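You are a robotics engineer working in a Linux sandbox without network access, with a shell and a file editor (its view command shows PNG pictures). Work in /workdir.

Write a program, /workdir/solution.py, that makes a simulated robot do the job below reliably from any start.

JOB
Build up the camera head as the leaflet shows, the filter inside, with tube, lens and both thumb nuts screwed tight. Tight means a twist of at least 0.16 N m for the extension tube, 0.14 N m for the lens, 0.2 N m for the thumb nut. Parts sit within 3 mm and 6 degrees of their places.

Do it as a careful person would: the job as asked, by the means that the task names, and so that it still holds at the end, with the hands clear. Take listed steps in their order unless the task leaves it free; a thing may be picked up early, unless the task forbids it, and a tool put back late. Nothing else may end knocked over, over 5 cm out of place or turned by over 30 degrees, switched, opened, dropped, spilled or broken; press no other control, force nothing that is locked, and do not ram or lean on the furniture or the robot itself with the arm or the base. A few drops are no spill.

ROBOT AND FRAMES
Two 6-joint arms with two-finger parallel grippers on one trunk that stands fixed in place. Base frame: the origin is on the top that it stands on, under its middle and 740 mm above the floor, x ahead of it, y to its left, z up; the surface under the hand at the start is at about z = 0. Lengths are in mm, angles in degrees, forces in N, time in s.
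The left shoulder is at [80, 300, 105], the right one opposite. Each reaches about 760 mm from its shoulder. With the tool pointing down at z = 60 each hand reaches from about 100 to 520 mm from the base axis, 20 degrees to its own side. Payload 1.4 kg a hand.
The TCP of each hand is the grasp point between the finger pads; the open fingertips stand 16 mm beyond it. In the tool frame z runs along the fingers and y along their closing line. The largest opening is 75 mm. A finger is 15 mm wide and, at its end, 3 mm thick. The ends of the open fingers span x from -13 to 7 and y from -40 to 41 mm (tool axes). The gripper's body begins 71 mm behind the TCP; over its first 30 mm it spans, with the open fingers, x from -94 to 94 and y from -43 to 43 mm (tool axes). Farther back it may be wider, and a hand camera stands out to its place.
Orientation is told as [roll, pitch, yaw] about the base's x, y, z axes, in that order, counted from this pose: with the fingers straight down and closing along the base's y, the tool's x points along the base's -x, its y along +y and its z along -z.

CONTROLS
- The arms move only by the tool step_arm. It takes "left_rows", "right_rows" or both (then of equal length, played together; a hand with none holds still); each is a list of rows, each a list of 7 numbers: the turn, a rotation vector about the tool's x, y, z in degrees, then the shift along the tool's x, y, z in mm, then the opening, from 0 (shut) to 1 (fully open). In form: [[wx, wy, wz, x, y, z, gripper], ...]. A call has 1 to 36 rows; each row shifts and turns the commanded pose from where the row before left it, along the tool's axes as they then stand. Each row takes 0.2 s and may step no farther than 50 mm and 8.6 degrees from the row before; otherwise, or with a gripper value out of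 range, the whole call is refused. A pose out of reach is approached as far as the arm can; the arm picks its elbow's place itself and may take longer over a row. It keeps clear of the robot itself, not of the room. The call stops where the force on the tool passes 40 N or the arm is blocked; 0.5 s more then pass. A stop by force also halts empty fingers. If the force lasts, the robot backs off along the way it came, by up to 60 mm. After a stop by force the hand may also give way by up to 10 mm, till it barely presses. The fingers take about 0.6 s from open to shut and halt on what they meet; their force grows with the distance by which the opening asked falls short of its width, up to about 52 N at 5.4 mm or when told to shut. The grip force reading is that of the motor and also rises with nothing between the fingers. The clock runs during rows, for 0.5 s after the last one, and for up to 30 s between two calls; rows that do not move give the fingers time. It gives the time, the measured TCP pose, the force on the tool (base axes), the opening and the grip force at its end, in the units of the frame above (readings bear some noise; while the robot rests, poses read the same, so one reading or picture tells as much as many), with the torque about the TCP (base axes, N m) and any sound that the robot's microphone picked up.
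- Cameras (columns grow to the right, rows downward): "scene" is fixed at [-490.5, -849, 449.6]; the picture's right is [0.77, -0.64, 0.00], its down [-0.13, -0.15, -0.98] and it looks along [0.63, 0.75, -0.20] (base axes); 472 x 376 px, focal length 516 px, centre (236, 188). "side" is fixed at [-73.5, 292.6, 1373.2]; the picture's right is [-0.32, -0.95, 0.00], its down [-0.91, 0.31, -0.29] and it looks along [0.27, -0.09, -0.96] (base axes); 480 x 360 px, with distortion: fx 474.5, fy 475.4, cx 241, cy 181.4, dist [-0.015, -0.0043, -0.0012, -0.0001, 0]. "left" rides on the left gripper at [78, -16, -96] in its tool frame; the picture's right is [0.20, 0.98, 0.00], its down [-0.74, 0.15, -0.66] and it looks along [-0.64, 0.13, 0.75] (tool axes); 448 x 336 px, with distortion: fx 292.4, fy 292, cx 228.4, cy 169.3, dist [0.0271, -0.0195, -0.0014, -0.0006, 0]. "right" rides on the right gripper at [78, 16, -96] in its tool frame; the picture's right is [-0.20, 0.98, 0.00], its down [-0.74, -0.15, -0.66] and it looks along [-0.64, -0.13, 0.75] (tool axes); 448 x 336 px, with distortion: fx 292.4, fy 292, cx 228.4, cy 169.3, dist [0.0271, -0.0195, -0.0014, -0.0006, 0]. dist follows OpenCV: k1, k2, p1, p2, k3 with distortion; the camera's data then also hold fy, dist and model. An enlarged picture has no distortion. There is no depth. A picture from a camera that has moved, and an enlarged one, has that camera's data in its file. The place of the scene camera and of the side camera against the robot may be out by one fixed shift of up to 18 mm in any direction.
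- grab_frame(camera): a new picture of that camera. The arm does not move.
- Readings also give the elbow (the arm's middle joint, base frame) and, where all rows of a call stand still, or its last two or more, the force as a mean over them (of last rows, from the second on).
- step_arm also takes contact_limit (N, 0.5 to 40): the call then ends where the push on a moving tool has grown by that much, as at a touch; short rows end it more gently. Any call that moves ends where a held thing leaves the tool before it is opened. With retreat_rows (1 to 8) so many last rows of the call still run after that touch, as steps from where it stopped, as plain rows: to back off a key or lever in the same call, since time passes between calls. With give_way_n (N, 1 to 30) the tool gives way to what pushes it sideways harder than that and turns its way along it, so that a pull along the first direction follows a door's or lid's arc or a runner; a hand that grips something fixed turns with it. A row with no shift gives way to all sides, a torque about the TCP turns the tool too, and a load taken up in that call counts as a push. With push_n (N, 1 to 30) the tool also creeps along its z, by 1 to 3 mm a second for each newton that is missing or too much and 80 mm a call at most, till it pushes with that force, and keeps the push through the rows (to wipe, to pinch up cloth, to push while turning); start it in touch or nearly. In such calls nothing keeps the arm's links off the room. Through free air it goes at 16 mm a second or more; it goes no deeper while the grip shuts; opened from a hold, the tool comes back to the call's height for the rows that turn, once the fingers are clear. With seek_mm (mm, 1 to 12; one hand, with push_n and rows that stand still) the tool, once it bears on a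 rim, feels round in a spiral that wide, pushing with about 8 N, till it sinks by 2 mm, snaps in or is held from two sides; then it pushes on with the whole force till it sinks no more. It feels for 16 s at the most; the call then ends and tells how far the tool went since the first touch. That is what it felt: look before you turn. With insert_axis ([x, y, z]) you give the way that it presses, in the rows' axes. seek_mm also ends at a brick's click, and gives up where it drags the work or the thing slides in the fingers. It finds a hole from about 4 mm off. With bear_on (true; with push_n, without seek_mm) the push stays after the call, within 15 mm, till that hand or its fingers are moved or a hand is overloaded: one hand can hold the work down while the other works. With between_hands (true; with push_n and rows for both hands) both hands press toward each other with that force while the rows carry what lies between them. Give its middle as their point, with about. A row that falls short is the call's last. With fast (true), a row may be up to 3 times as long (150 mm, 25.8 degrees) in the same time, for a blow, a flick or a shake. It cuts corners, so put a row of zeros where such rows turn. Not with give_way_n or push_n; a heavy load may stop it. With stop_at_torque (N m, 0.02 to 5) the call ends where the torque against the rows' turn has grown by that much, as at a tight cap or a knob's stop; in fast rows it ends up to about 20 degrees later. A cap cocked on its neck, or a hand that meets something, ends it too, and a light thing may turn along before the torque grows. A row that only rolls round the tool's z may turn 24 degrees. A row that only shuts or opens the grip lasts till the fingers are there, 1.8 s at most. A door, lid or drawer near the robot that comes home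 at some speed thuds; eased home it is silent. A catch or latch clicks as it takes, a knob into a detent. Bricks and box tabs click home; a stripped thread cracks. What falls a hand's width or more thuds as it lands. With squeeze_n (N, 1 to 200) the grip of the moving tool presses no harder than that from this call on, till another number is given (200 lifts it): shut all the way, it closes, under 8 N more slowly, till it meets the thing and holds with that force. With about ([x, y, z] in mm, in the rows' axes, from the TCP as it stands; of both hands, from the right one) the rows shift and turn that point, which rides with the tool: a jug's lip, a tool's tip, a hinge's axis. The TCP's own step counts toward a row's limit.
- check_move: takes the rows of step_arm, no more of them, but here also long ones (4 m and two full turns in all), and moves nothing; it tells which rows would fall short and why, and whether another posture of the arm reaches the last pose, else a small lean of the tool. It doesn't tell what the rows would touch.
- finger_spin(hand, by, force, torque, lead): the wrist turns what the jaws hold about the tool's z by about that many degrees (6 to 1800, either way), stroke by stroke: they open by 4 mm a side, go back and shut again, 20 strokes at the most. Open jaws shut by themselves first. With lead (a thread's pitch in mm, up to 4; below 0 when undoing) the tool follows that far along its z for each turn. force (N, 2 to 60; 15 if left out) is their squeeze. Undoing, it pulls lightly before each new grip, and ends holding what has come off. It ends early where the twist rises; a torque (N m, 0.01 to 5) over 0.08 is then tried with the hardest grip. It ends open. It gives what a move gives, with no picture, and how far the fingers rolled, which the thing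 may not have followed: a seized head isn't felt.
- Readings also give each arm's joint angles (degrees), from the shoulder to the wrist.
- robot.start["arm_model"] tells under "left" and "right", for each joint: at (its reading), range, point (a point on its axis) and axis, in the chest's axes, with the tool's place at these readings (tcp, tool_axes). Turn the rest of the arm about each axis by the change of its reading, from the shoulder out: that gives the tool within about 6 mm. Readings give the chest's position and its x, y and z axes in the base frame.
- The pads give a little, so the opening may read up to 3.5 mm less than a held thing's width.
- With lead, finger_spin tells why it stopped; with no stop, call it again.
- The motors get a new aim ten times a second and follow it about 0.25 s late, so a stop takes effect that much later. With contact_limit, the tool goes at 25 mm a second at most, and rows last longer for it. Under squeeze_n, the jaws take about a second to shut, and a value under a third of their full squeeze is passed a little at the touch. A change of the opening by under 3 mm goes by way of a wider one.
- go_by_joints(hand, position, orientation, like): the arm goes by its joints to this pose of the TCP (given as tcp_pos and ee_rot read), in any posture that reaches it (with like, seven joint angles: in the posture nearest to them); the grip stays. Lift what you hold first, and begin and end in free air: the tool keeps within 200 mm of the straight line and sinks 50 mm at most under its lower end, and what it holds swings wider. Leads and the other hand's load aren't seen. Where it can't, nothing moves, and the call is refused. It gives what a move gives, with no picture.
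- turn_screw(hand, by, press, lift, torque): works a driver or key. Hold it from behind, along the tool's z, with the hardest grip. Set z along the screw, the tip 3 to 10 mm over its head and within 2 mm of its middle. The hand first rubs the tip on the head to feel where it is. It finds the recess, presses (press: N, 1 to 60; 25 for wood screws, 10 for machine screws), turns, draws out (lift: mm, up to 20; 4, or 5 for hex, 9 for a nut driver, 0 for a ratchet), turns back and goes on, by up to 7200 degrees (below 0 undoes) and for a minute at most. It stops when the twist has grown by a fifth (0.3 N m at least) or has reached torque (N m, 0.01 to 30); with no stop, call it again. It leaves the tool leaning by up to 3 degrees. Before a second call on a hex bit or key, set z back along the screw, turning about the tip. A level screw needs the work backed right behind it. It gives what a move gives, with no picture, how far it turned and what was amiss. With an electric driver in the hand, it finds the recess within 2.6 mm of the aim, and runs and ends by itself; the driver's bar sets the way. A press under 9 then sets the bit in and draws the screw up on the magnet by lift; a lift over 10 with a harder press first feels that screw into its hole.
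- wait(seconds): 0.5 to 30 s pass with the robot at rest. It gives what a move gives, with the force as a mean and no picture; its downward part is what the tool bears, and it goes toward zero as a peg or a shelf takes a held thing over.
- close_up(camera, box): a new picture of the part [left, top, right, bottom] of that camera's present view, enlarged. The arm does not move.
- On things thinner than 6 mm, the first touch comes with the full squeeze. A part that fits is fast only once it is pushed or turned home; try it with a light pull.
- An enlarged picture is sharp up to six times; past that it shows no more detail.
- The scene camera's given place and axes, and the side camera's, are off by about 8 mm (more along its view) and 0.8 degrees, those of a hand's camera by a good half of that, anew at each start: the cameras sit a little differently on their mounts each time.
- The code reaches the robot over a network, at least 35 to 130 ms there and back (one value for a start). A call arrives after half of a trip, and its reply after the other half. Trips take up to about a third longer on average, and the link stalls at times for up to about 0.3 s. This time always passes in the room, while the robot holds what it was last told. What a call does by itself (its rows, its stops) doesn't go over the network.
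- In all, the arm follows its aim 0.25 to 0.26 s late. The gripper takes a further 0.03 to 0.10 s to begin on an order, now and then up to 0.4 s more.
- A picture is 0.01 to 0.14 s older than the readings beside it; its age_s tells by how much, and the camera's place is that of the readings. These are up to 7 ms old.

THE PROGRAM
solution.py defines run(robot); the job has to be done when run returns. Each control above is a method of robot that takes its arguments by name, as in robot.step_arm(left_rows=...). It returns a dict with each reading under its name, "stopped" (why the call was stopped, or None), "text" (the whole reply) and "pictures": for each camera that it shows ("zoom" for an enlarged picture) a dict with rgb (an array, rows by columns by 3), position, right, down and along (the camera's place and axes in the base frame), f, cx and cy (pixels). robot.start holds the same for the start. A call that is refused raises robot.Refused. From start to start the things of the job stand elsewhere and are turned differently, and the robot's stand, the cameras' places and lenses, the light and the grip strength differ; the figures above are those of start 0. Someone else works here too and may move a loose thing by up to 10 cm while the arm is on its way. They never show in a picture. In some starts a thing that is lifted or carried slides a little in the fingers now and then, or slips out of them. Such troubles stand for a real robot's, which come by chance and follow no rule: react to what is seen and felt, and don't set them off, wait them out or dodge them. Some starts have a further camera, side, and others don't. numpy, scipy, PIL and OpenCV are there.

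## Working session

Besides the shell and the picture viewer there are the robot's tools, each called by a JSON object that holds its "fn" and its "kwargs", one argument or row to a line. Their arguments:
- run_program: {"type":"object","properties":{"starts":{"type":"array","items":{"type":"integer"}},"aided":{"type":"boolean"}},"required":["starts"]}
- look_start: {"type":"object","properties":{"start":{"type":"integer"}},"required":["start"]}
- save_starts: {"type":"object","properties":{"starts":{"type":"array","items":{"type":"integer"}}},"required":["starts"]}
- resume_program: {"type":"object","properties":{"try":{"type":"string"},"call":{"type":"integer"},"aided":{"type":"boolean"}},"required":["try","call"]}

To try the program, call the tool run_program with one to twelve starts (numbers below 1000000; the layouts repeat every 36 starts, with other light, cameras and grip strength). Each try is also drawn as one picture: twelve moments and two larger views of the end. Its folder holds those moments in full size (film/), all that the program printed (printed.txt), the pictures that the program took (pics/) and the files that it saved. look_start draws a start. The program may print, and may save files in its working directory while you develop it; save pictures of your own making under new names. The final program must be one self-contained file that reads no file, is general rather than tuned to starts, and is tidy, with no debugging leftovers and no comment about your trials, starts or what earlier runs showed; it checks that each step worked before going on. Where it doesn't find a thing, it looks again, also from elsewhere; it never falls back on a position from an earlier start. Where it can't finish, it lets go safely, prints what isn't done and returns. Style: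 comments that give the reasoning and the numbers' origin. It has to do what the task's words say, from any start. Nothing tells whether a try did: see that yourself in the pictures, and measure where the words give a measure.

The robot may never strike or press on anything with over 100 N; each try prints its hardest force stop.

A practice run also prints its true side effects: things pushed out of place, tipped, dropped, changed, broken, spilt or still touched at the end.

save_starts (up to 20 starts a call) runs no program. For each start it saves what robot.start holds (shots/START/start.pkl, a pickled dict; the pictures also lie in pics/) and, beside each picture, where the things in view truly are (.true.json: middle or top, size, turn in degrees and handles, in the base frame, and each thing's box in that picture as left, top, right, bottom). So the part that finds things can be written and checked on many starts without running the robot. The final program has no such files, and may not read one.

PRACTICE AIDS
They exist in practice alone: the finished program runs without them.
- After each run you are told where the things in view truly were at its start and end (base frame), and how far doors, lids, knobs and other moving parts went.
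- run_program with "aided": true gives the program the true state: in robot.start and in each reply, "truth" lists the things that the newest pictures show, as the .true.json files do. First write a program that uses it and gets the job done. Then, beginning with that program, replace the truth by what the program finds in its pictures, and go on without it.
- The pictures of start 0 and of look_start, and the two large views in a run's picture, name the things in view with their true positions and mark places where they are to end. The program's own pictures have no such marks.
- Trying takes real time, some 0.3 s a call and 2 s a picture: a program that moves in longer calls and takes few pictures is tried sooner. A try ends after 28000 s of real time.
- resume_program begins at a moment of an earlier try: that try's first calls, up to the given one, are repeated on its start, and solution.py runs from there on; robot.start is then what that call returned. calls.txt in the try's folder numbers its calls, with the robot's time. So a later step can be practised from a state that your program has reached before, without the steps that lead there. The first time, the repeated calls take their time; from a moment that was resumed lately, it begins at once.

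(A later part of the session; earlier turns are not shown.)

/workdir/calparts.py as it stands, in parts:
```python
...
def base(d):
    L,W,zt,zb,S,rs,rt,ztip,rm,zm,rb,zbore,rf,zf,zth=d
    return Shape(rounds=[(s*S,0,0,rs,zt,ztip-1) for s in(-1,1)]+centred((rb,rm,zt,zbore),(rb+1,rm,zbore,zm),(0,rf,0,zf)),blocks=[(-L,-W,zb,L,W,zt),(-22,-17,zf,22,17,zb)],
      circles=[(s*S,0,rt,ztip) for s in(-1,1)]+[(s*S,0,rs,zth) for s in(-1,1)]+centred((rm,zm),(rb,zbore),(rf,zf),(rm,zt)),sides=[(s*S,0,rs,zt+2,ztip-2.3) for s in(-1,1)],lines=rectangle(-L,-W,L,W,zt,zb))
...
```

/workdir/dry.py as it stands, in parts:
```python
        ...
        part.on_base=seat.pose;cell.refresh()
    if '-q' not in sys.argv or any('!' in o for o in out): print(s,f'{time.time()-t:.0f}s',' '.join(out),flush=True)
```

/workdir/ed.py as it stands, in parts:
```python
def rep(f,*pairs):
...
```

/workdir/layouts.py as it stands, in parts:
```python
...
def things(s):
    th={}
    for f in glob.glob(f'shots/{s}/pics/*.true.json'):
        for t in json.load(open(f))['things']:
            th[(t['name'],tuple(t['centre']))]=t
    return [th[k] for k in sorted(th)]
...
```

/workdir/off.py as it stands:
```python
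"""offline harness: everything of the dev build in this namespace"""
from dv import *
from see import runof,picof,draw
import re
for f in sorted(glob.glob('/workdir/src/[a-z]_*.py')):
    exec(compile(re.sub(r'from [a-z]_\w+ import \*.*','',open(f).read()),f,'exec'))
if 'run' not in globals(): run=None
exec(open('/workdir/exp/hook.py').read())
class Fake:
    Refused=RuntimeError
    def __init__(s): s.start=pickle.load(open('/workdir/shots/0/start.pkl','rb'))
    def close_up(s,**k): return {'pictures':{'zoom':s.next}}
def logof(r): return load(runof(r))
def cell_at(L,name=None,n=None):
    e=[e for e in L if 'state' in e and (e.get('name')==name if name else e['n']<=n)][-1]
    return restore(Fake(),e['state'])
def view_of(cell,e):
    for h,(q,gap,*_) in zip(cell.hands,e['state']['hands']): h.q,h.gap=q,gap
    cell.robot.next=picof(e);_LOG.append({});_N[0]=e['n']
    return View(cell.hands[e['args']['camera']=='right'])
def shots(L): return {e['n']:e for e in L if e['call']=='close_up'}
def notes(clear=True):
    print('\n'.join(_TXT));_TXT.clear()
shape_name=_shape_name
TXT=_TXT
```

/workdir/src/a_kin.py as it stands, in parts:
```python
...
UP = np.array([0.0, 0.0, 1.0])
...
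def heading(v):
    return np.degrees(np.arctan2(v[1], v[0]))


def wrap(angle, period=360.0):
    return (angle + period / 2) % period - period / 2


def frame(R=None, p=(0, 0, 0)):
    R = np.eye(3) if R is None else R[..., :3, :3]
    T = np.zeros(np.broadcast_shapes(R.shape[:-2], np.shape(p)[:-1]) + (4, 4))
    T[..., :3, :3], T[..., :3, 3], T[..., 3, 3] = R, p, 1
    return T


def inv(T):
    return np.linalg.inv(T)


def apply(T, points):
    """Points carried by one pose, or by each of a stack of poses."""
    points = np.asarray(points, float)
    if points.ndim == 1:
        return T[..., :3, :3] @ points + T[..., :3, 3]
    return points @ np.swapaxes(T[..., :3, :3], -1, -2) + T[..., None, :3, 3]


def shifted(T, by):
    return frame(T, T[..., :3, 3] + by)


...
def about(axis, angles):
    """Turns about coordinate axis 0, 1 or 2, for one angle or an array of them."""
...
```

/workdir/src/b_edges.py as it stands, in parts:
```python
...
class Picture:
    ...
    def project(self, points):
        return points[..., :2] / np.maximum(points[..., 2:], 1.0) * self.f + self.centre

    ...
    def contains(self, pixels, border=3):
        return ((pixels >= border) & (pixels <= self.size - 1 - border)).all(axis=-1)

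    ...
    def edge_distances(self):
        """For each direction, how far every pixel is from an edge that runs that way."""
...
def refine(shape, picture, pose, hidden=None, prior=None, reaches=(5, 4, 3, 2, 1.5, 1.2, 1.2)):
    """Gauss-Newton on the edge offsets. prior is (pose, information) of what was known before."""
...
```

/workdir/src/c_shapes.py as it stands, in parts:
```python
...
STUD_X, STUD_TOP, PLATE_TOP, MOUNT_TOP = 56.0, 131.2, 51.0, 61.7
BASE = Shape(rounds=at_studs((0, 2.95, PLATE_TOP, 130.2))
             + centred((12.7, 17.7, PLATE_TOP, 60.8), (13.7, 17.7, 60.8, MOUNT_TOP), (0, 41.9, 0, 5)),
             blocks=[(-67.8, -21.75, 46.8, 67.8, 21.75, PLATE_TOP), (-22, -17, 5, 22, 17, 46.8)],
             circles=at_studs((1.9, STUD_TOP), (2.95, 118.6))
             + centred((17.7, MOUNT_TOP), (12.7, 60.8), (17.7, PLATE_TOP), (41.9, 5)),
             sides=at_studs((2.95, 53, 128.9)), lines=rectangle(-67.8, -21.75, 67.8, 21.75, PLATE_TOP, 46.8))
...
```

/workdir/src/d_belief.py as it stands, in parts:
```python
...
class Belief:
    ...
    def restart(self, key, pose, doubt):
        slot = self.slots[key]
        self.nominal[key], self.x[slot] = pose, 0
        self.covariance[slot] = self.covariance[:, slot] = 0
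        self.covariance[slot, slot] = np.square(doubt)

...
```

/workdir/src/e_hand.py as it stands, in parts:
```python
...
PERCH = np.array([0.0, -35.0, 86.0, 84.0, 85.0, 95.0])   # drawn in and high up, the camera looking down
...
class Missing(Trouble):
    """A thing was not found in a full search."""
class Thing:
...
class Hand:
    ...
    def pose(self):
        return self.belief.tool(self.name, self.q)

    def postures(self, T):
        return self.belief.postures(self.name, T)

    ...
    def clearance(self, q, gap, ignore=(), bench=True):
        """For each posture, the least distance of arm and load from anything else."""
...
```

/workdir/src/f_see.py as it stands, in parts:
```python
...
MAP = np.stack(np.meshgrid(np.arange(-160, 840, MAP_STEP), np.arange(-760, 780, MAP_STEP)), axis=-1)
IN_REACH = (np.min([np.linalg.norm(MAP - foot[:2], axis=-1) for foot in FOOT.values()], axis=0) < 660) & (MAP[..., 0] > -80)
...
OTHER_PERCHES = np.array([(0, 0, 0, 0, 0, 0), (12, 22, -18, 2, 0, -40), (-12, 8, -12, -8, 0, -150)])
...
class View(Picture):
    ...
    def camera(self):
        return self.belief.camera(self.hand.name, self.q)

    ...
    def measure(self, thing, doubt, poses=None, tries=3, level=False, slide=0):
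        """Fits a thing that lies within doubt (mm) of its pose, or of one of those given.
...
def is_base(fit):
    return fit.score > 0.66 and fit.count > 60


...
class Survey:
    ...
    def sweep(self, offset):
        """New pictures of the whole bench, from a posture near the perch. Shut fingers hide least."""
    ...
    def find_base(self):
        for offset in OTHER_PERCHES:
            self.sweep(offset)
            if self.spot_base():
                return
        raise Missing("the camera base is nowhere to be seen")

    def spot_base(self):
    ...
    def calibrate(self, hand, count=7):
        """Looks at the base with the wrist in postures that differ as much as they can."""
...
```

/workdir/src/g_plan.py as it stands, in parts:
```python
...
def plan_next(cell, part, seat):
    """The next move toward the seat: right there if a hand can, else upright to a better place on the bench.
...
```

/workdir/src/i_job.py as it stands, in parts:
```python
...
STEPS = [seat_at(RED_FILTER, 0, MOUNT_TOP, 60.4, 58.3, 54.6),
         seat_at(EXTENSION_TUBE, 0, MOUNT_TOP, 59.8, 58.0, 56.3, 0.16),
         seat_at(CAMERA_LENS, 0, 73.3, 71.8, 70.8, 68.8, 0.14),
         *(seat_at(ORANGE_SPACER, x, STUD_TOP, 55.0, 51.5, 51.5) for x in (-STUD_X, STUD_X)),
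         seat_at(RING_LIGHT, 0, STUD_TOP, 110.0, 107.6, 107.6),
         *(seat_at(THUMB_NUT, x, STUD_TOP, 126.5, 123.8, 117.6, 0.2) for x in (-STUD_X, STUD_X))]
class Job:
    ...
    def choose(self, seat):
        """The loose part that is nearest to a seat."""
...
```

View /workdir/v/a.png

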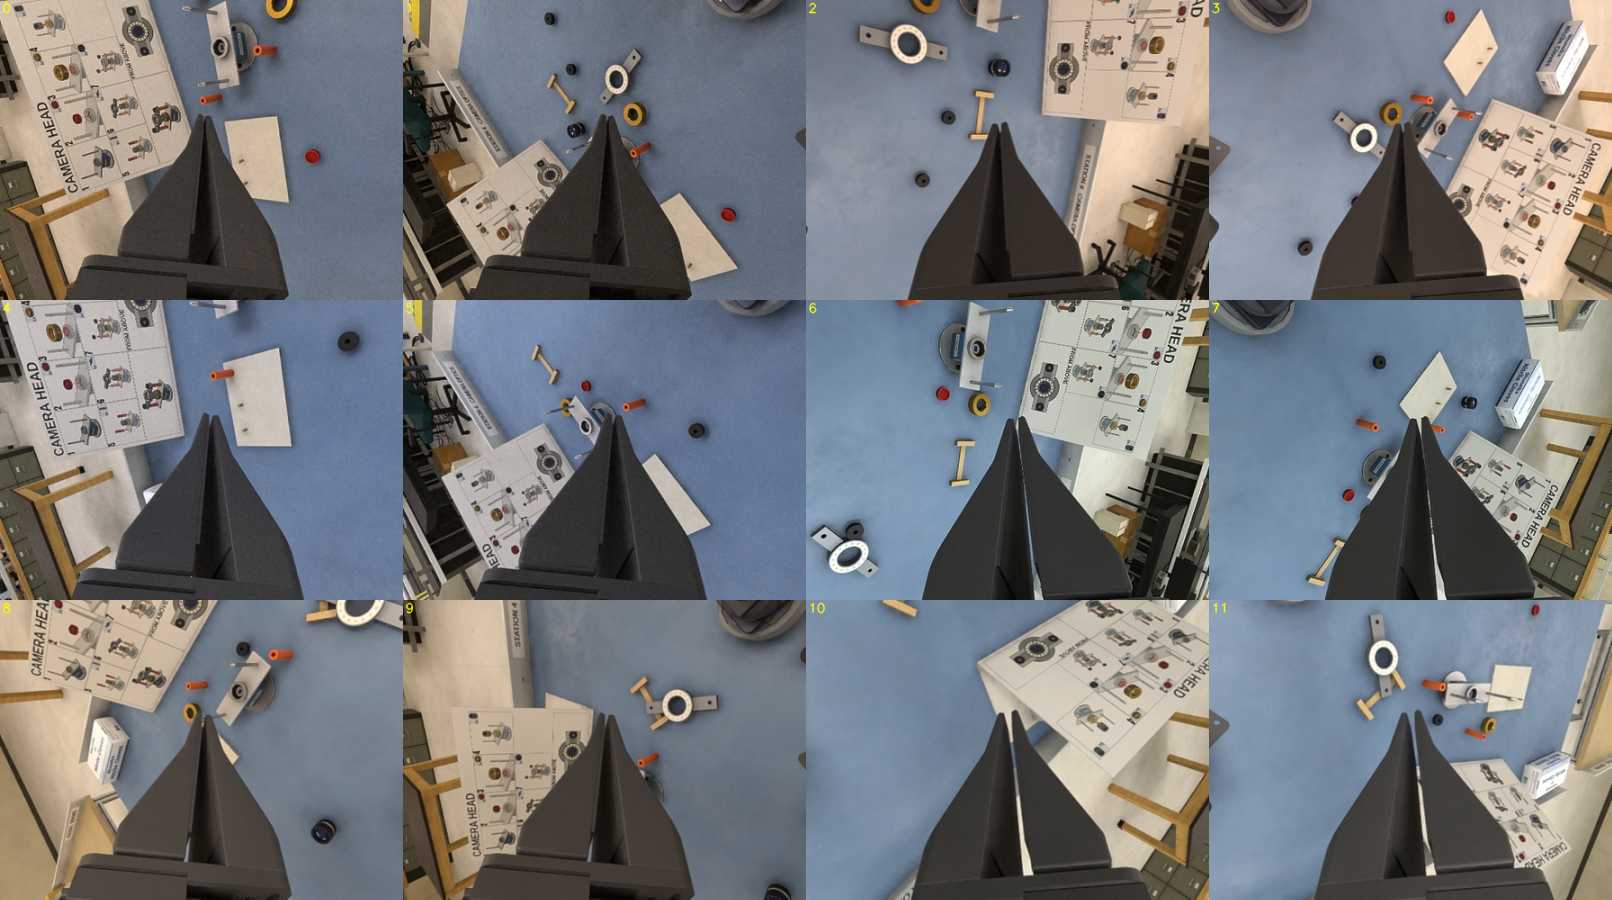

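```bash
cd /workdir; cp -r src bak_src_5; cat ed.py; python3 - <<'E'
from ed import rep
rep('b','''def search(shape, picture, guesses, reach, hidden=None, prior=None, tries=4, slack=3.0):
    """Slides each guess up to reach pixels over the picture and refines the best matches."""
    near = np.exp(-0.5 * (picture.edge_distances[:, ::2, ::2] / slack) ** 2)
''','''def matches(shape, picture, guesses, reach, hidden=None):
    """Slides each guess up to reach pixels over the picture. Gives the poses where edges lie nearest, the best first."""
    near = np.exp(-0.5 * (picture.edge_distances[:, ::2, ::2] / 3) ** 2)
''',
'''    found.sort(key=lambda item: -item[0])
    fits = [refine(shape, picture, pose, hidden, prior) for _, pose in found[:tries]]
''','''    return [pose for _, pose in sorted(found, key=lambda item: -item[0])]


def search(shape, picture, guesses, reach, hidden=None, prior=None, tries=4):
    """The best fit within reach (pixels) of any of the guesses."""
    fits = [refine(shape, picture, pose, hidden, prior) for pose in matches(shape, picture, guesses, reach, hidden)[:tries]]
''')
E
grep -n "slack=" src/*; cat > t49.py <<'E'
from off import *
import sys,time
for r in sys.argv[1:]:
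    L=logof(r);S=shots(L);ns=sorted(S)[2:10];cell=cell_at(L,n=ns[-1])
    try: true=cell_at(L,'mapped').base.pose
    except Exception: true=frame(about(2,90),(370,50,0))
    cell=cell_at(L,n=ns[-1]);out=[];t=time.time()
    for n in ns:
        v=view_of(cell,S[n]);T=inv(v.camera)
        places=np.insert(MAP[::25,::25][IN_REACH[::25,::25]],2,0,axis=-1)
        P=apply(T,places+PLATE_TOP*UP);places=places[v.contains(v.project(P),20)&(P[:,2]>50)]
        g=[T@frame(about(2,y),p) for p in places for y in range(0,180,5)]
        if not g: out.append('-');continue
        c=matches(BASE,v,g,70)
        d=[np.linalg.norm(apply(v.camera@p,BASE.middle)[:2]-true[:2,3])<70 and abs(wrap(heading((v.camera@p)[:3,0])-heading(true[:3,0]),180))<14 for p in c[:30]]
        rank=d.index(True) if any(d) else -1
        fit=v.measure(Thing(BASE,frame()),30,[v.camera@p for p in c[:4]],tries=5)
        e=np.linalg.norm(apply(v.camera@fit.pose,BASE.middle)[:2]-true[:2,3])
        out.append(f'{len(places)}:{rank}:{fit.score:.2f}/{fit.count}'+('*' if is_base(fit) and e<70 else '!!' if is_base(fit) else ''))
    print(r[-8:],' '.join(out),f'{time.time()-t:.0f}s',flush=True)
E
python3 t49.py 027_start183 027_start182 023_start138 027_start180
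```

```text
def rep(f,*pairs):
    p=f if '/' in f else __import__('glob').glob(f'/workdir/src/{f}_*.py')[0]
    s=open(p).read()
    for a,b in zip(pairs[::2],pairs[1::2]):
        if isinstance(a,tuple):
            assert s.count(a[0])==1,(s.count(a[0]),a[0]); i=s.index(a[0]); j=s.index(a[1],i+1) if a[1] else len(s); s=s[:i]+b+s[j:]
        else:
            assert s.count(a)==1,(s.count(a),a); s=s.replace(a,b)
    open(p,'w').write(s)
start183 22:-1:0.61/14 29:-1:0.37/112 28:0:0.82/140* 43:-1:0.47/54 22:-1:0.25/133 28:-1:0.23/95 29:-1:0.42/127 42:0:0.78/124* 15s
start182 21:-1:0.33/76 27:-1:0.41/120 28:-1:0.50/92 43:0:0.77/107* 22:-1:0.38/141 28:-1:0.32/116 28:0:0.76/141* 42:-1:0.56/71 15s
start138 22:-1:0.45/71 27:-1:0.26/113 28:0:0.81/117* 44:-1:0.42/107 21:-1:0.34/93 27:-1:0.35/90 29:-1:0.39/113 41:0:0.70/124* 14s
start180 23:-1:0.32/119 27:-1:0.35/114 28:0:0.82/142* 44:-1:0.43/78 21:-1:0.31/32 28:-1:0.35/114 28:-1:0.49/128 43:1:0.75/99* 14s
```

```bash
cd /workdir; export OMP_NUM_THREADS=1 OPENBLAS_NUM_THREADS=1; R=($(ls runs | grep -E '^02[1234]_')); python3 t49.py ${R[@]:0:24} > o1.txt & python3 t49.py ${R[@]:24} > o2.txt; wait; cat o1.txt o2.txt | python3 -c "
import sys
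for l in sys.stdin:
    w=l.split();print(w[0],' '.join(x.split(':',1)[1] for x in w[1:-1] if ':-1:' not in x or '!' in x))"
```

```text
start108 0:0.81/128* 0:0.68/88*
start109 0:0.78/128* 0:0.80/115*
start110 0:0.83/114* 0:0.77/140*
start111 0:0.74/138* 0:0.76/100*
start112 0:0.76/129* 0:0.76/144*
start113 0:0.81/108*
start114 0:0.77/95*
start115 0:0.75/111* 0:0.78/140*
start116 0:0.84/133* 0:0.76/127*
start117 0:0.72/102* 0:0.77/135*
start118 0:0.77/94* 0:0.78/133*
start119 0:0.83/147* 0:0.78/115* 0:0.74/122*
start120 0:0.84/100*
start121 0:0.70/95*
start122 0:0.74/110* 0:0.81/114*
start123 0:0.77/144* 0:0.64/89
start124 0:0.82/147* 0:0.83/96* 0:0.72/129*
start125 0:0.84/98* 0:0.77/118* 0:0.77/120*
start126 0:0.88/111*
start127 0:0.84/111* 0:0.86/103* 0:0.71/112*
start128 0:0.82/138* 0:0.71/128*
start129 0:0.71/123* 0:0.81/122*
start130 0:0.80/89* 0:0.81/120*
start131 0:0.84/146* 0:0.79/127*
start132 0:0.83/144* 0:0.77/105* 0:0.66/115*
start133 0:0.67/128* 0:0.73/121*
start134 0:0.69/115* 0:0.78/144*
start135 0:0.82/118*
start136 0:0.74/145* 0:0.72/115* -1:0.74/114!!
start137 0:0.70/106* 0:0.77/141*
start138 0:0.81/117* 0:0.70/124*
start139 0:0.83/147* 0:0.71/112*
start140 0:0.84/98* 11:0.80/81*
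start141 0:0.76/128* 0:0.79/125*
start142 0:0.83/134*
start143 0:0.83/130* 0:0.79/121* 0:0.84/71* 0:0.75/117*
start150 1:0.80/80*
start151 0:0.79/113* 0:0.79/126*
start154 1:0.74/85* 0:0.77/142*
start156 0:0.82/106*
start157 6:0.52/116
start159 0:0.76/144* 0:0.71/92*
start161 0:0.79/102* 0:0.72/121* 0:0.72/120*
start162 0:0.81/111*
start163 0:0.90/108* 0:0.87/105* 0:0.79/133*
start164 0:0.82/140* 0:0.73/128*
start175 0:0.82/146* 0:0.74/106*
start176 0:0.85/96* 24:0.52/120 0:0.76/87*
```

```bash
cd /workdir; python3 - <<'E'
from ed import rep
rep('f',('    def find_base(self):','    def calibrate(self'),'''    def find_base(self):
        cell = self.cell
        for offset in OTHER_PERCHES:
            self.sweep(offset)
            fit, view = max(((spot_base(view), view) for view in self.views), key=lambda item: item[0].merit)
            if is_base(fit):
                seen = view.camera @ fit.pose
                upright = frame(about(2, heading(seen[:3, 0])), apply(seen, BASE.middle) * (1, 1, 0))
                cell.belief.restart("base", upright, [0.01, 0.01, 10, 40, 40, 0.01])
                cell.base = Thing(BASE, cell.belief.pose("base"))
                cell.things.append(cell.base)
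                return
        raise Missing("the camera base is nowhere to be seen")

''',
'def sight_base(hand, doubt=4.0):','''def spot_base(view):
    """The best fit of the camera base anywhere in a view, however it is turned."""
    to_camera = inv(view.camera)
    places = np.insert(MAP[::25, ::25][IN_REACH[::25, ::25]], 2, 0, axis=-1)   # 100 mm apart
    places = places[view.contains(view.project(apply(to_camera, places + PLATE_TOP * UP)), 20)]
    found = matches(BASE, view, [to_camera @ frame(about(2, yaw), place) for place in places for yaw in range(0, 180, 5)], 70)
    return view.measure(Thing(BASE, frame()), 30, [view.camera @ pose for pose in found[:10]] or None, tries=8)


def sight_base(hand, doubt=4.0):''')
E
cat > t50.py <<'E'
from off import *
import sys,time
for r in sys.argv[1:]:
    L=logof(r);S=shots(L);ns=sorted(S)[2:10]
    try: true=cell_at(L,'mapped').base.pose
    except Exception: true=frame(about(2,90),(370,50,0)); ns=sorted(S)[2:]
    cell=cell_at(L,n=ns[-1]);out=[];t=time.time()
    for n in ns:
        v=view_of(cell,S[n]);fit=spot_base(v)
        e=np.linalg.norm(apply(v.camera@fit.pose,BASE.middle)[:2]-true[:2,3])
        out.append(f'{fit.merit:.0f}'+(f'*({e:.0f})' if is_base(fit) else ''))
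    print(r[-8:],' '.join(out),f'{time.time()-t:.0f}s',flush=True)
E
export OMP_NUM_THREADS=1; python3 t50.py 027_start183 024_start157 023_start136 022_start121 022_start123 > o1.txt & python3 t50.py 024_start150 021_start114 027_start185 027_start211 027_start195 027_start190 > o2.txt; wait; cat o1.txt o2.txt; grep -h TROUBLE runs/027_*/notes.txt | head -0; for r in runs/027_*; do echo $r $(grep TROUBLE $r/notes.txt | sed -E 's/ [0-9]+s\] TROUBLE the//; s/\[//' | tr '\n' ';'); done
```

```text
start183 5 -6 52*(8) 2 -26 -20 8 41*(20) -11 3 48*(9) 52*(11) -9 -8 49*(13) 39*(25) -2 3 5 8 -12 4 -1 -2 34s
start157 -6 -10 2 5 5 -5 31*(14) -3 14s
start136 -18 42*(29) 32*(16) -3 -15 -1 3 33*(73) 14s
start121 -2 -13 6 5 -1 -4 9 23*(18) 14s
start123 -7 -9 47*(17) -3 -19 -1 5 17 15s
start150 -17 -9 8 28*(9) -18 -10 3 3 14s
start114 -20 -8 1 31*(11) -4 -12 1 7 14s
start185 3 -6 37*(43) 10 -17 -6 5 -0 14s
start211 -19 -17 54*(38) 9 -11 -14 1 29*(42) 14s
start195 -9 -5 45*(16) -4 -21 -8 1 12 14s
start190 1 4 3 34*(12) -6 -2 37*(14) -2 15s
runs/027_start180 325 spacer does not show where it was put;
runs/027_start181 205 filter does not go in;255 right arm has no free way;262 extension tube is not where it was;436 lens does not show where it was put;
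runs/027_start182 252 526s] TROUBLE a pose is out of the left arm's reach;
runs/027_start183 70 camera base is nowhere to be seen;
runs/027_start184 104 filter is not where it was;227 filter does not go in;
runs/027_start185 555 left arm has no free way;559 left arm has no free way;563 left arm has no free way;567 left arm has no free way;
runs/027_start188 96 filter is not where it was;460 thumb nut does not show where it was put;532 left arm has no free way;
runs/027_start189 272 jaws did not shut squarely on the lens;420 right arm stopped in row 9 (right hand): the held thing left the tool; the commanded pose is now the measured one;
runs/027_start190 149 extension tube is not where it was;285 lens is not where it was;301 lens is not where it was;376 lens does not show where it was put;
runs/027_start192 192 filter does not go in;
runs/027_start195 102 left arm fell short of a pose or met something;
runs/027_start211 389 spacer does not show where it was put;530 left arm has no free way;534 left arm has no free way;538 left arm has no free way;
```

```bash
cd /workdir; for x in 180:325 181:436 188:460 190:376 211:389; do r=${x%:*}; n=${x#*:}; echo == $r; grep -B7 -A7 -m1 -E "^\[$n .*TROUBLE" runs/027_start$r/notes.txt | sed -E 's/^\[([0-9]+) [0-9]+s\] */\1 /; s/fit [0-9]+ (l|r)[a-z]+ /\1 /; s/ +/ /g; s/\[ /[/g; s/ \]/]/g; s/\| learn True chi/c/' | cut -c1-130; done
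```

```text
== 180
319 LOWER [0.09 -0.09 1.] [-1.9, 3.8, 0.7]
320 LOWER [0.07 -0.09 0.9] [-1.5, 2.2, 1.7]
321 LOWER [-0.12 -0.2 0.8] [-1.6, 1.9, 2.6]
322 l SPACER 0.97 99 at [375.9 53. 51.9] tilt 2.94 moved [-0. -3.2 -0.4]
322 held moved [-2.36 -1.29 -1.83 -1.19 2.93 -0.49]
322 DOWN [-3.3 -0.05 0.44]
325 l SPACER 0.87 85 at [375.7 51.8 52.5] tilt 4.53 moved [-0.1 -1.1 -0.3]
325 TROUBLE the spacer does not show where it was put
332 l BASE 0.92 178 at [373. 111.6 0.2] tilt 0.13 moved [-0.8 -0.7 0.2] c 2
333 l SPACER 0.96 115 at [376.2 56.7 52.2] tilt 0.49 moved [0.4 0.3 0.7]
333 CHECKPOINT set 3
333 CHECKPOINT done 3
335 plans [('left', np.float64(2.57)), ('right', np.float64(2.43))]
335 PLAN spacer left True lean 25.00 [29. -14. 134. 35. 84. -14.] [23. 2. 107. 47. 80. -23.]
337 l SPACER 0.97 102 at [290.3 176.1 0.6] tilt 0.40 moved [-1.2 -1. 0.5]
== 181
430 LOWER [0.22 -0.06 2.97] [-1.9, -0.6, -0.6]
431 LOWER [0.28 -0.14 2.88] [-2.0, -1.0, 2.0]
432 LOWER [0.65 0.08 2.64] [-3.1, -0.8, 3.2]
433 r LENS 0.73 383 at [357.6 -160.2 71.6] tilt 1.43 moved [-0.4 -1. 0.2]
433 held moved [0.6 -2.36 0.18 -0.91 -0.37 -0.46]
433 DOWN [-0.35 0.44 2.83]
436 r LENS 0.71 359 at [357.7 -160.3 72.5] tilt 1.42 moved [0.1 -0.1 -0.]
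436 TROUBLE the lens does not show where it was put
442 r BASE 0.93 230 at [357.7 -160.2 -0.2] tilt 0.02 moved [-0.4 -0.4 -0.2] c 1
443 r LENS 0.82 340 at [357.9 -159.8 71.2] tilt 0.50 moved [-0.2 0. 0.4]
443 CHECKPOINT set 2
445 STROKES right 5 376.00 216.00
447 r BASE 0.94 215 at [358.4 -160.2 -0.6] tilt 0.15 moved [0.4 -0.4 -0.6] c 1
448 r LENS 0.77 414 at [358. -159.8 71.] tilt 0.46 moved [0.1 0. -0.1]
448 HEIGHT [0.03 0.11 2.21]
== 188
454 LOWER [1. 0.43 8.49] [-1.3, 2.7, -0.6]
455 LOWER [0.81 0.14 6.24] [-1.6, 3.0, 0.4]
456 LOWER [0.75 0.1 6.14] [-0.8, 1.4, 2.8]
457 l NUT 0.68 178 at [363.1 98.6 123.7] tilt 2.14 moved [-0.1 0. -0.1]
457 held moved [-0.17 -0.92 -0.13 -0.07 -0.07 0.03]
457 DOWN [0.79 0.17 6.08]
460 l NUT 0.68 169 at [362.8 96.8 123.6] tilt 7.80 moved [-0.5 -1.9 -0.6]
460 TROUBLE the thumb nut does not show where it was put
467 l BASE 0.85 147 at [361.5 153.4 0.2] tilt 0.06 moved [-0.7 -0.4 0.2] c 1
468 l NUT 0.83 175 at [363.9 97.9 123.5] tilt 0.15 moved [0.6 0. -0.3]
468 CHECKPOINT set 6
470 STROKES left 15 316.00 156.00
472 l BASE 0.00 0 at [359.8 153.5 5.] tilt 0.00 moved [-2.5 -0.3 5.]
473 l NUT 0.82 262 at [363.6 97.6 123.6] tilt 0.09 moved [-0.3 -0.2 0.1]
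473 HEIGHT [-0.23 -0.27 6.05]
== 190
370 FELT [0.57 -0.24 2.96]
371 LOWER [0.65 -0.3 2.86] [-2.0, -2.4, 2.9]
372 LOWER [0.54 -0.23 2.76] [-2.8, -3.6, 1.9]
373 r LENS 0.62 412 at [366.2 -47.5 71.6] tilt 2.16 moved [0.1 -0.1 0.1]
373 held moved [-0.05 -0.07 -0.03 0.13 0.05 0.01]
373 DOWN [0.44 -0.31 2.82]
376 r LENS 0.67 373 at [367.5 -49. 73.5] tilt 0.91 moved [1.4 -1.6 1.]
376 TROUBLE the lens does not show where it was put
383 r BASE 0.85 233 at [365.4 -47.4 0.4] tilt 0.14 moved [-0.5 0.5 0.4] c 1
384 r LENS 0.69 337 at [365.7 -47.9 71.2] tilt 0.45 moved [-0.2 0. 0.4]
384 CHECKPOINT set 2
386 STROKES right 10 388.00 228.00
388 r BASE 0.89 209 at [366.1 -48. 0.] tilt 0.07 moved [0.2 -0. 0.] c 0
389 r LENS 0.68 409 at [365.7 -48.1 71.1] tilt 0.40 moved [0. -0.1 -0.2]
389 HEIGHT [-0.1 0.16 2.27]
== 211
383 LOWER [-0.58 0.33 1.66] [-5.0, -0.8, 1.3]
384 LOWER [-0.69 0.54 1.52] [-5.9, 1.7, 3.5]
385 LOWER [-1.36 0.71 1.49] [-4.5, 1.8, 5.0]
386 l SPACER 0.95 95 at [307. 165.4 52.8] tilt 2.87 moved [-1.7 -1.5 -0.2]
386 held moved [-1.65 1.1 -1.17 0.76 2.01 0.81]
386 DOWN [-2.77 2.52 1.29]
389 l SPACER 0.92 86 at [305.3 165.1 53.3] tilt 4.55 moved [-1.9 -0.8 -0.2]
389 TROUBLE the spacer does not show where it was put
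395 l BASE 0.89 104 at [311.3 111.5 0.7] tilt 0.03 moved [-0.8 -0.9 0.7] c 2
396 l SPACER 0.96 117 at [309.9 167.8 52.1] tilt 0.39 moved [0.5 -0.5 0.6]
396 CHECKPOINT set 4
396 CHECKPOINT done 4
398 plans [('left', np.float64(2.82)), ('right', np.float64(2.67))]
398 PLAN ring light left True lean 20.00 [72. 17. 106. 49. 107. 77.] [37. 2. 100. 58. 74. -46.]
400 l LIGHT 0.91 265 at [192.4 -11.9 -0.2] tilt 0.07 moved [-1.4 -0.2 -0.7]
```

```bash
cd /workdir; ./nt 027_start180 "^\[30[0-9] " 22 130; python3 see.py 027_start180 305 306 322 325 -s1.0
```

```text
300 l BASE 0.91 223 at [373.8 112.5 -0.8] tilt 0.05 moved [0.1 0.3 -0.8] c 1
301 l SPACER 0.93 154 at [375.9 55.4 133.9] tilt 0.51 moved [0.2 -0.7 -0.]
301 held moved [-0.62 -0.04 -0.48 -0.06 0.76 0.02]
301 OFFER [-0.94 -0.13 2.72] askew [0.38 0.34 0.16]
301 settle [-0.17 0.94 -0.22] 0.53
302 settle [-0.06 -0.46 0.07] 0.43
303 settle [-0.7 1.86 0.88] 0.87
304 settle [0.86 -1.1 0.75] 0.25
305 settle [-0.2 0.4 -1.16] 0.50
306 settle [0.25 -0.51 0.05] 0.22
307 settle [-0.35 0.66 -0.55] 0.53
308 settle [0.93 -1.21 0.16] 0.27
310 l BASE 0.91 225 at [374. 112.5 -0.6] tilt 0.04 moved [0.2 0.2 -0.6] c 1
311 l SPACER 0.93 153 at [375.8 55.7 133.8] tilt 0.37 moved [-0. -0. 0.]
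311 held moved [-0.03 -0.03 -0.02 -0.03 0.04 -0.02]
311 OFFER [-0.59 -0.09 2.63] askew [0.37 0.06 -0.16]
311 CHECKPOINT offered spacer
312 LOWER [-0.32 0.24 79.58] [-0.6, 1.4, 0.7]
313 LOWER [0.32 0.56 76.12] [-0.2, 2.7, -0.8]
314 LOWER [-0.91 0.47 70.32] [1.9, -4.3, 1.9]
315 LOWER [0.04 0.54 57.95] [-0.2, -0.7, 1.5]
316 LOWER [0.07 0.13 38.78] [0.5, 0.1, 1.0]
317 LOWER [0. 0.09 19.08] [-1.0, -0.7, 1.0]Traceback (most recent call last):
  File "/workdir/see.py", line 24, in <module>
    e=L[n];pic=Picture(picof(e));img=pic.rgb.copy();F=e.get('fits',[])
      ~^^^
KeyError: 305
```

View /workdir/v/a.png

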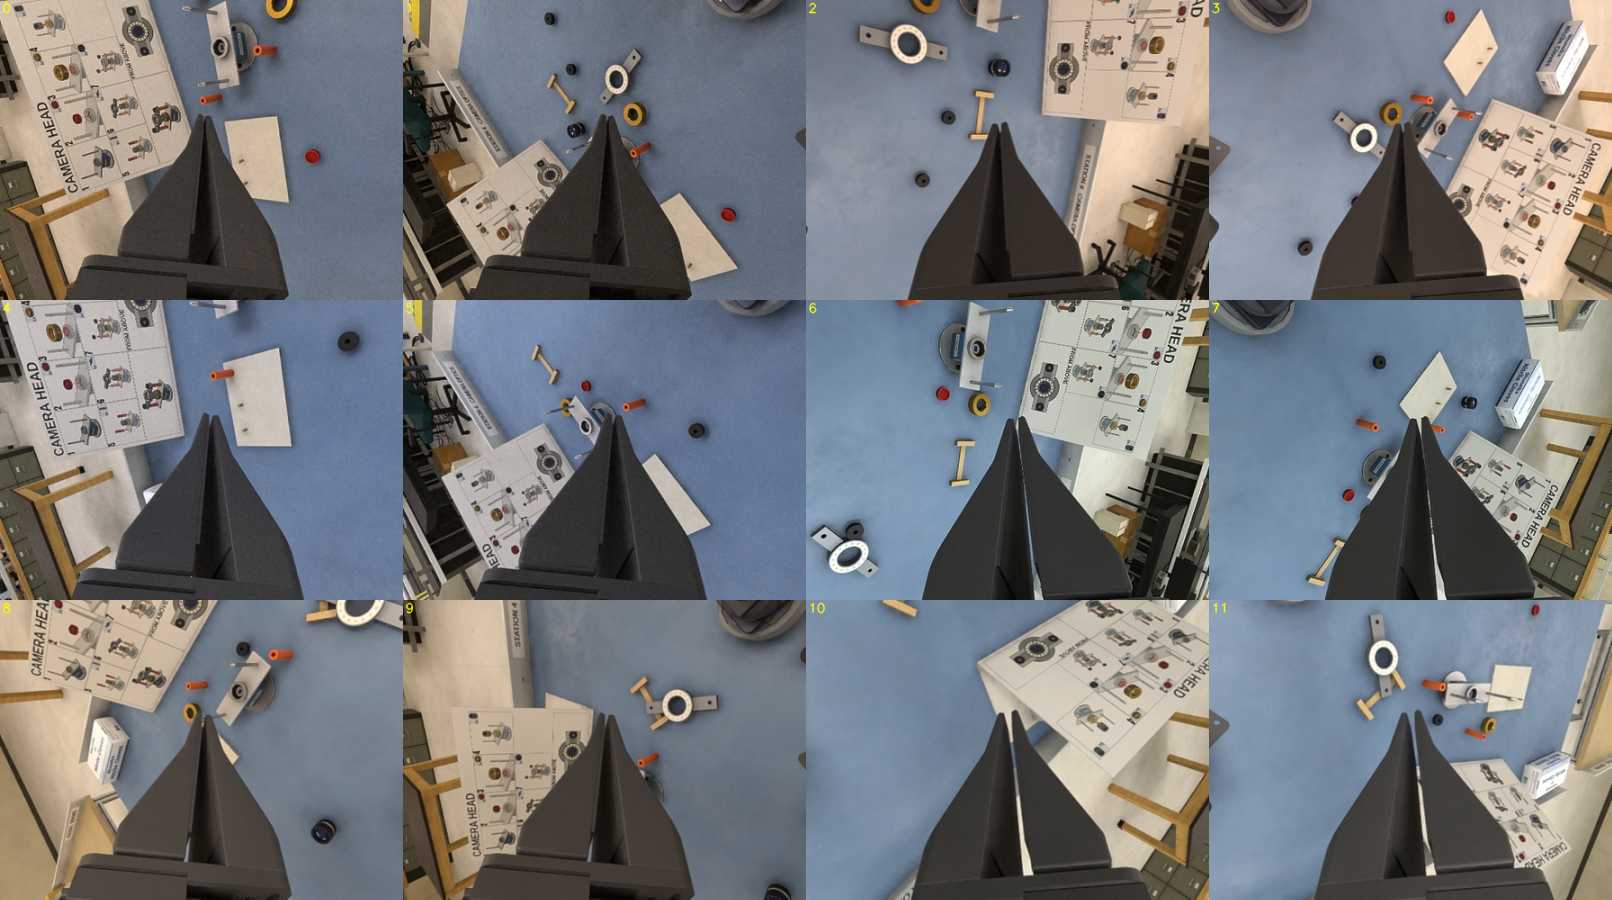

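```bash
cd /workdir; python3 see.py 027_start180 311 322 325 -s1.0; cp v/a.png v/b.png; python3 see.py 027_start188 457 460 -s1.0; cp v/a.png v/c.png; python3 see.py 027_start190 373 376; python3 -c "
import cv2,numpy as np
a=[cv2.imread(f'v/{k}.png') for k in 'bca'];w=max(i.shape[1] for i in a)
cv2.imwrite('v/a.png',np.vstack([np.pad(i,((0,0),(0,w-i.shape[1]),(0,0))) for i in a]))"
```

```text
(no output)
```

View /workdir/v/a.png

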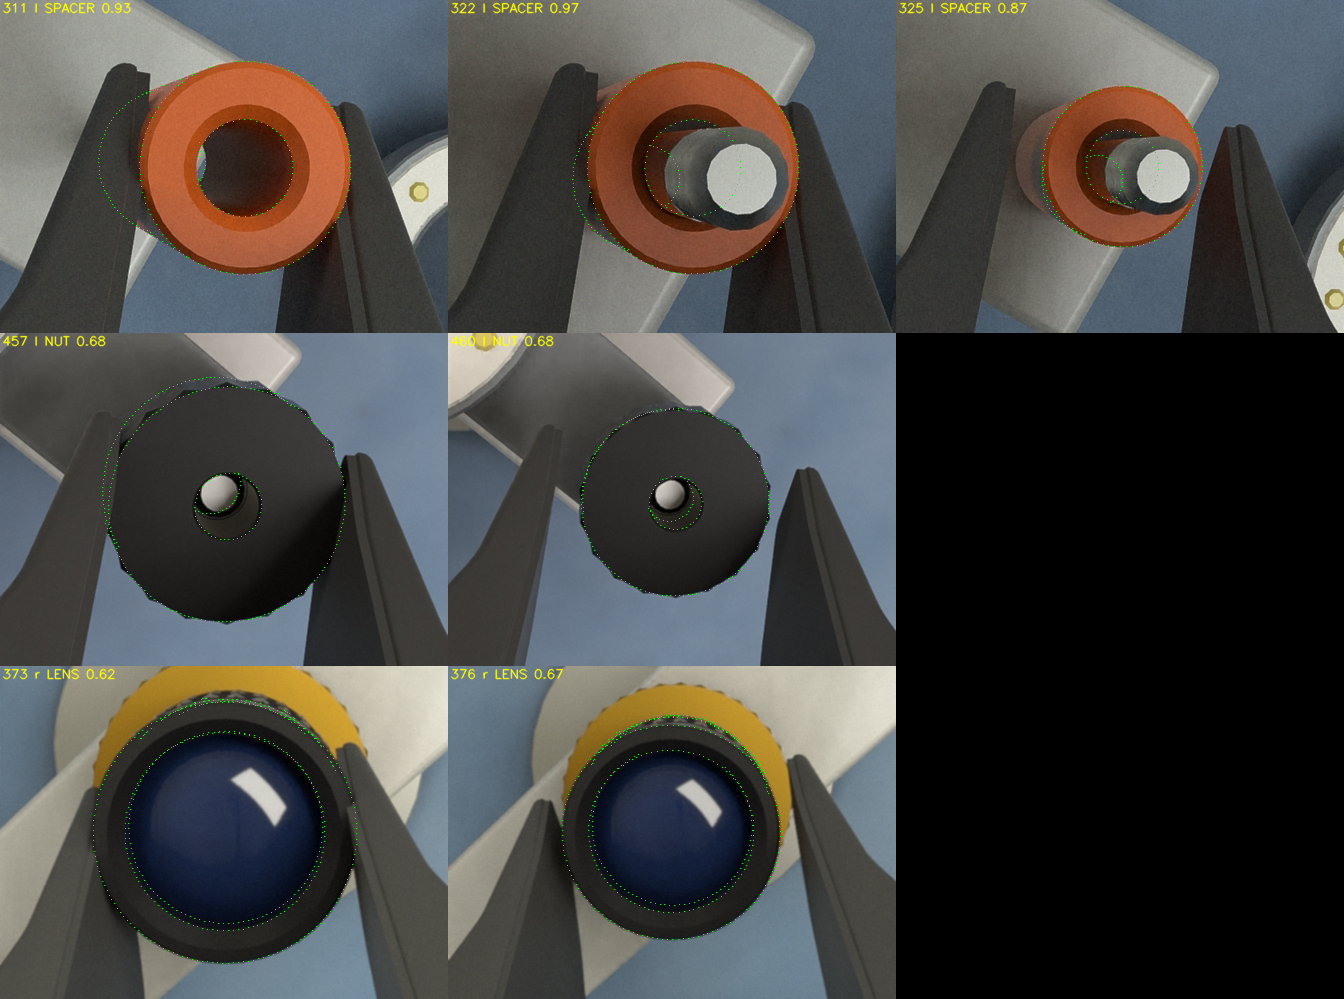

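```bash
cd /workdir; for r in runs/027_*; do echo ${r: -3} $(grep " PLAN " $r/notes.txt | sed -E 's/.*PLAN ([a-z])[a-z]* ?[a-z]* (left|right) (T|F)[a-z]* lean ([0-9]+).*/\1\3\4/; s/T//' | tr '\n' ' '); done; for x in 181:255 185:555 188:532 211:530 182:252; do r=${x%:*}; n=${x#*:}; echo == $r; grep -B4 -A7 -m1 -E "^\[$n .*TROUBLE" runs/027_start$r/notes.txt | sed -E 's/^\[([0-9]+) [0-9]+s\] */\1 /; s/fit [0-9]+ (l|r)[a-z]+ /\1 /; s/ +/ /g; s/\[ /[/g; s/ \]/]/g; s/\| learn True chi/c/; s/np.float64//g' | cut -c1-130; done
```

```text
180 f5 e5 l10 s40 s25 r20 t25 t15
181 f20 f20 e20 e30 e30 l15 s25 s25 r25 t25 t20
182 f5 e10 l20 l20 s25 s25 r20 t25 t25
183
184 f20 f20 f15 e0 l5 s20 s25 r45 t15 t15
185 f0 e20 l10 s25 s25 r40 t25 t15 t15 t15 t15 t30
188 f0 f0 e5 l10 s25 s25 r30 t30 t25 t45
189 f15 e15 l30 s35 s25 r35 r25 t20 t20
190 f10 e15 e15 l15 l15 l15 s25 s25 r25 t25 t25
192 f20 f20 e10 l15 s25 s25 r35 t25 t25
195 f20 fF25 f5 e5 l10 s40 s20 r40 t20 t45
211 f0 e5 l5 s50 s35 r20 t15 t15 t15 t10 t30
== 181
253 CHECKPOINT set 0
253 CHECKPOINT done 0
255 plans [('left', (2.67)), ('right', (2.78))]
255 PLAN extension tube right True lean 20.00 [61. 39. 76. 50. 80. 96.] [10. 11. 107. 57. 72. 87.]
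255 TROUBLE the right arm has no free way
257 l TUBE 0.89 273 at [250.8 151. 3.3] tilt 11.52 moved [-1.4 -0.7 -1.3]
259 plans [('left', (2.63)), ('right', (2.52))]
259 PLAN extension tube left True lean 30.00 [32. -22. 148. 31. 72. -54.] [52. 50. 45. 59. 75. -24.]
262 l TUBE 0.08 286 at [231.4 172.6 22.1] tilt 12.83 moved [-19.4 21.7 18.9]
262 TROUBLE the extension tube is not where it was
268 l TUBE 0.10 263 at [234.7 134.2 22.6] tilt 15.87 moved [-16.2 -16.8 19.4]
291 CHECK extension tube [220. 228. 8.5] left
== 185
552 HEIGHT [0.23 -0.07 1.02]
553 CHECKPOINT done 6
555 plans [('left', (2.81)), ('right', (2.7))]
555 PLAN thumb nut left True lean 15.00 [79. 30. 87. 61. 72. -92.] [31. 14. 84. 65. 85. -6.]
555 TROUBLE the left arm has no free way
557 r NUT 0.81 176 at [149. -87.7 -0.2] tilt 0.31 moved [-3.2 -0.2 0.2]
559 plans [('left', (2.81)), ('right', (2.7))]
559 PLAN thumb nut left True lean 15.00 [79. 28. 90. 52. 73. -61.] [31. 14. 84. 65. 85. -6.]
559 TROUBLE the left arm has no free way
561 r NUT 0.84 168 at [150.9 -88.1 -0.4] tilt 0.43 moved [1.9 -0.4 -0.2]
563 plans [('left', (2.81)), ('right', (2.7))]
563 PLAN thumb nut left True lean 15.00 [80. 27. 91. 50. 100. 59.] [31. 14. 84. 65. 85. -6.]
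== 188
529 HEIGHT [-0.3 -0.21 0.45]
530 CHECKPOINT done 6
532 plans [('left', (2.77)), ('right', (-7.5))]
532 PLAN thumb nut left True lean 25.00 [60. 47. 68. 55. 66. 105.] [39. -2. 110. 64. 115. -104.]
532 TROUBLE the left arm has no free way
534 r NUT 0.85 179 at [223.2 -184.6 -0.1] tilt 0.22 moved [-0. 0. -0.2]
536 plans [('left', (2.51)), ('right', (-7.5))]
536 PLAN thumb nut left True lean 45.00 [63. 45. 69. 47. 47. -68.] [9. -20. 125. 31. 69. -24.]
538 l NUT 0.84 185 at [221.6 -184.9 0.3] tilt 0.10 moved [-1.6 -0.3 0.4]
540 l NUT 0.79 392 at [221.8 -184. 0.3] tilt 0.07 moved [0.2 0.9 0.]
540 settle [0.08 0.17 0.78] 0.12
542 l NUT 0.78 445 at [222.4 -183.6 0.3] tilt 0.15 moved [0.7 0.5 0.]
== 211
527 HEIGHT [-0.09 0.36 0.5]
528 CHECKPOINT done 6
530 plans [('left', (2.84)), ('right', (2.45))]
530 PLAN thumb nut left True lean 15.00 [82. 29. 89. 55. 102. 74.] [30. -2. 102. 61. 85. -14.]
530 TROUBLE the left arm has no free way
532 r NUT 0.79 175 at [134. -88.7 -0.3] tilt 0.40 moved [-2.7 -0.8 -0.3]
534 plans [('left', (2.84)), ('right', (2.45))]
534 PLAN thumb nut left True lean 15.00 [81. 30. 87. 58. 72. -96.] [30. -2. 102. 61. 85. -14.]
534 TROUBLE the left arm has no free way
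536 r NUT 0.81 172 at [136.1 -87.9 -0.3] tilt 0.36 moved [2. 0.8 -0.]
538 plans [('left', (2.78)), ('right', (2.45))]
538 PLAN thumb nut left True lean 10.00 [83. 29. 88. 52. 79. -63.] [31. 3. 97. 66. 86. -14.]
== 182
252 l LENS 0.72 367 at [376.8 -44.8 75.4] tilt 11.77 moved [6.3 -3.8 0.4]
252 held moved [0.48 -12.1 -0.18 -7.11 -0.3 1.71]
252 OFFER [-3.4 -5.29 2.07] askew [5.97 10.14 0.16]
252 settle [-5.38 3.26 0.43] 11.77
252 TROUBLE a pose is out of the left arm's reach
264 l LENS 0.75 340 at [485.5 258.3 -1.7] tilt 0.71 moved [-0.1 -2.4 -2.9]
266 plans [('left', (2.79)), ('right', (-7.64))]
266 PLAN lens left True lean 20.00 [5. 34. 79. 59. 71. -70.] [47. 35. 62. 63. 78. -29.]
268 l LENS 0.81 282 at [486. 257.5 -1.8] tilt 0.66 moved [0.5 -0.7 -0.1]
270 l LENS 0.82 426 at [486.2 257.9 -1.1] tilt 0.52 moved [-0. 0.6 0.6]
270 settle [-0.13 -0.79 -0.08] 0.54
272 l LENS 0.81 463 at [486.1 258.2 -2.] tilt 0.47 moved [-0.2 0.5 -0.8]
```

```bash
cd /workdir; cat t45.py; cat > t51.py <<'E'
from off import *
for r,ck,i in (('027_start185','done 6',7),('027_start188','done 6',7),('027_start181','done 0',1),('027_start211','done 6',7)):
    L=logof(r);cell=cell_at(L,ck)
    for h in cell.hands: h.q=PERCH.copy()
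    job=Job.__new__(Job);job.cell=cell;seat=STEPS[i];part=job.choose(seat);plan=plan_next(cell,part,seat);h=plan.hand
    goal=h.postures(shifted(part.pose@plan.grip,plan.hover*UP));print(r,h.name,goal,h.clearance([h.q,goal],plan.opening))
    path=np.linspace(h.q,goal,12)
    print(' all',h.clearance(path,plan.opening).round())
    for t in cell.things:
        c=h.clearance(path,plan.opening,[o for o in cell.things if o is not t]);c0=h.clearance(path,plan.opening,cell.things)
        if (c<np.minimum(c0,25)).any(): print(' ',shape_name(t.shape),c.round())
    print('  other',c0.round())
E
python3 t51.py
```

```text
from off import *
def at(r,n):
    L=logof(r);cell=cell_at(L,n=n);e=[e for e in L if e['n']==n and e['call']=='step_arm'][0]
    for h in cell.hands: h.read(e['reply'])
    cell.unmapped.clear();cell.refresh()
    return cell,cell.hands['right_rows' in e['args']]
if __name__=='__main__':
  for r,ns in (('024_start154',(115,125,131,537,549,571,596,606,628)),('024_start175',(340,345,355,377,387,408,418)),('022_start120',(715,735)),('022_start125',(410,495))):
    for n in ns:
        cell,h=at(r,n);T=inv(h.pose)
        tops=apply(cell.base.pose,[(-56,0,131),(56,0,131),(0,0,106)])
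        w=chain(h.name,h.q)[1][-1];Tw=inv(frame(h.pose[:3,:3]@about(2,-MIRROR[h.name]*h.q[5]),apply(h.pose,-TCP_FROM_WRIST)))
        print(r,n,h.gap,'clear',h.clearance([h.q],ignore=[t for t in cell.things if t.kind and t.on_base is None]).round(1),'tool',apply(T,tops).round().astype(int).tolist(),'wrist',apply(Tw,tops).round().astype(int).tolist())Traceback (most recent call last):
  File "/workdir/t51.py", line 5, in <module>
    job=Job.__new__(Job);job.cell=cell;seat=STEPS[i];part=job.choose(seat);plan=plan_next(cell,part,seat);h=plan.hand
                                                                                ~~~~~~~~~^^^^^^^^^^^^^^^^
  File "/workdir/src/g_plan.py", line 201, in plan_next
    raise HemmedIn(f"no hand can move the {part.kind.name}")
off.HemmedIn: no hand can move the thumb nut
```

```bash
cd /workdir; sed -i 's/cell=cell_at(L,ck)$/cell=cell_at(L,ck);cell.unmapped.clear()/' t51.py; python3 t51.py
```

```text
027_start185 left [ 78.57  28.46  78.86  70.38  72.04 -92.3 ] [60.   21.68]
 all [ 60.  60.  60.  60.  60.  60.  60.  60.  60.  32. -10.  22.]
  other [ 60.  60.  60.  60.  60.  60.  60.  60.  60.  32. -10.  22.]
027_start188 left [ 60.09  45.49  60.26  64.39  65.74 104.44] [60.   20.69]
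 all [60. 60. 60. 60. 60. 60. 60. 60. 51.  8.  0. 21.]
  other [60. 60. 60. 60. 60. 60. 60. 60. 51.  8.  0. 21.]
027_start181 right [61.07 37.85 67.8  58.94 80.   95.71] [60.   12.14]
 all [60. 60. 60. 60. 60. 60. 60. 60. 60. 27.  0. 12.]
  other [60. 60. 60. 60. 60. 60. 60. 60. 60. 27.  0. 12.]
027_start211 left [ 81.55  26.98  80.9   64.09 102.35  74.17] [60.   12.37]
 all [ 60.  60.  60.  60.  60.  60.  60.  60.  60.  31. -12.  12.]
  other [ 60.  60.  60.  60.  60.  60.  60.  60.  60.  31. -12.  12.]
```

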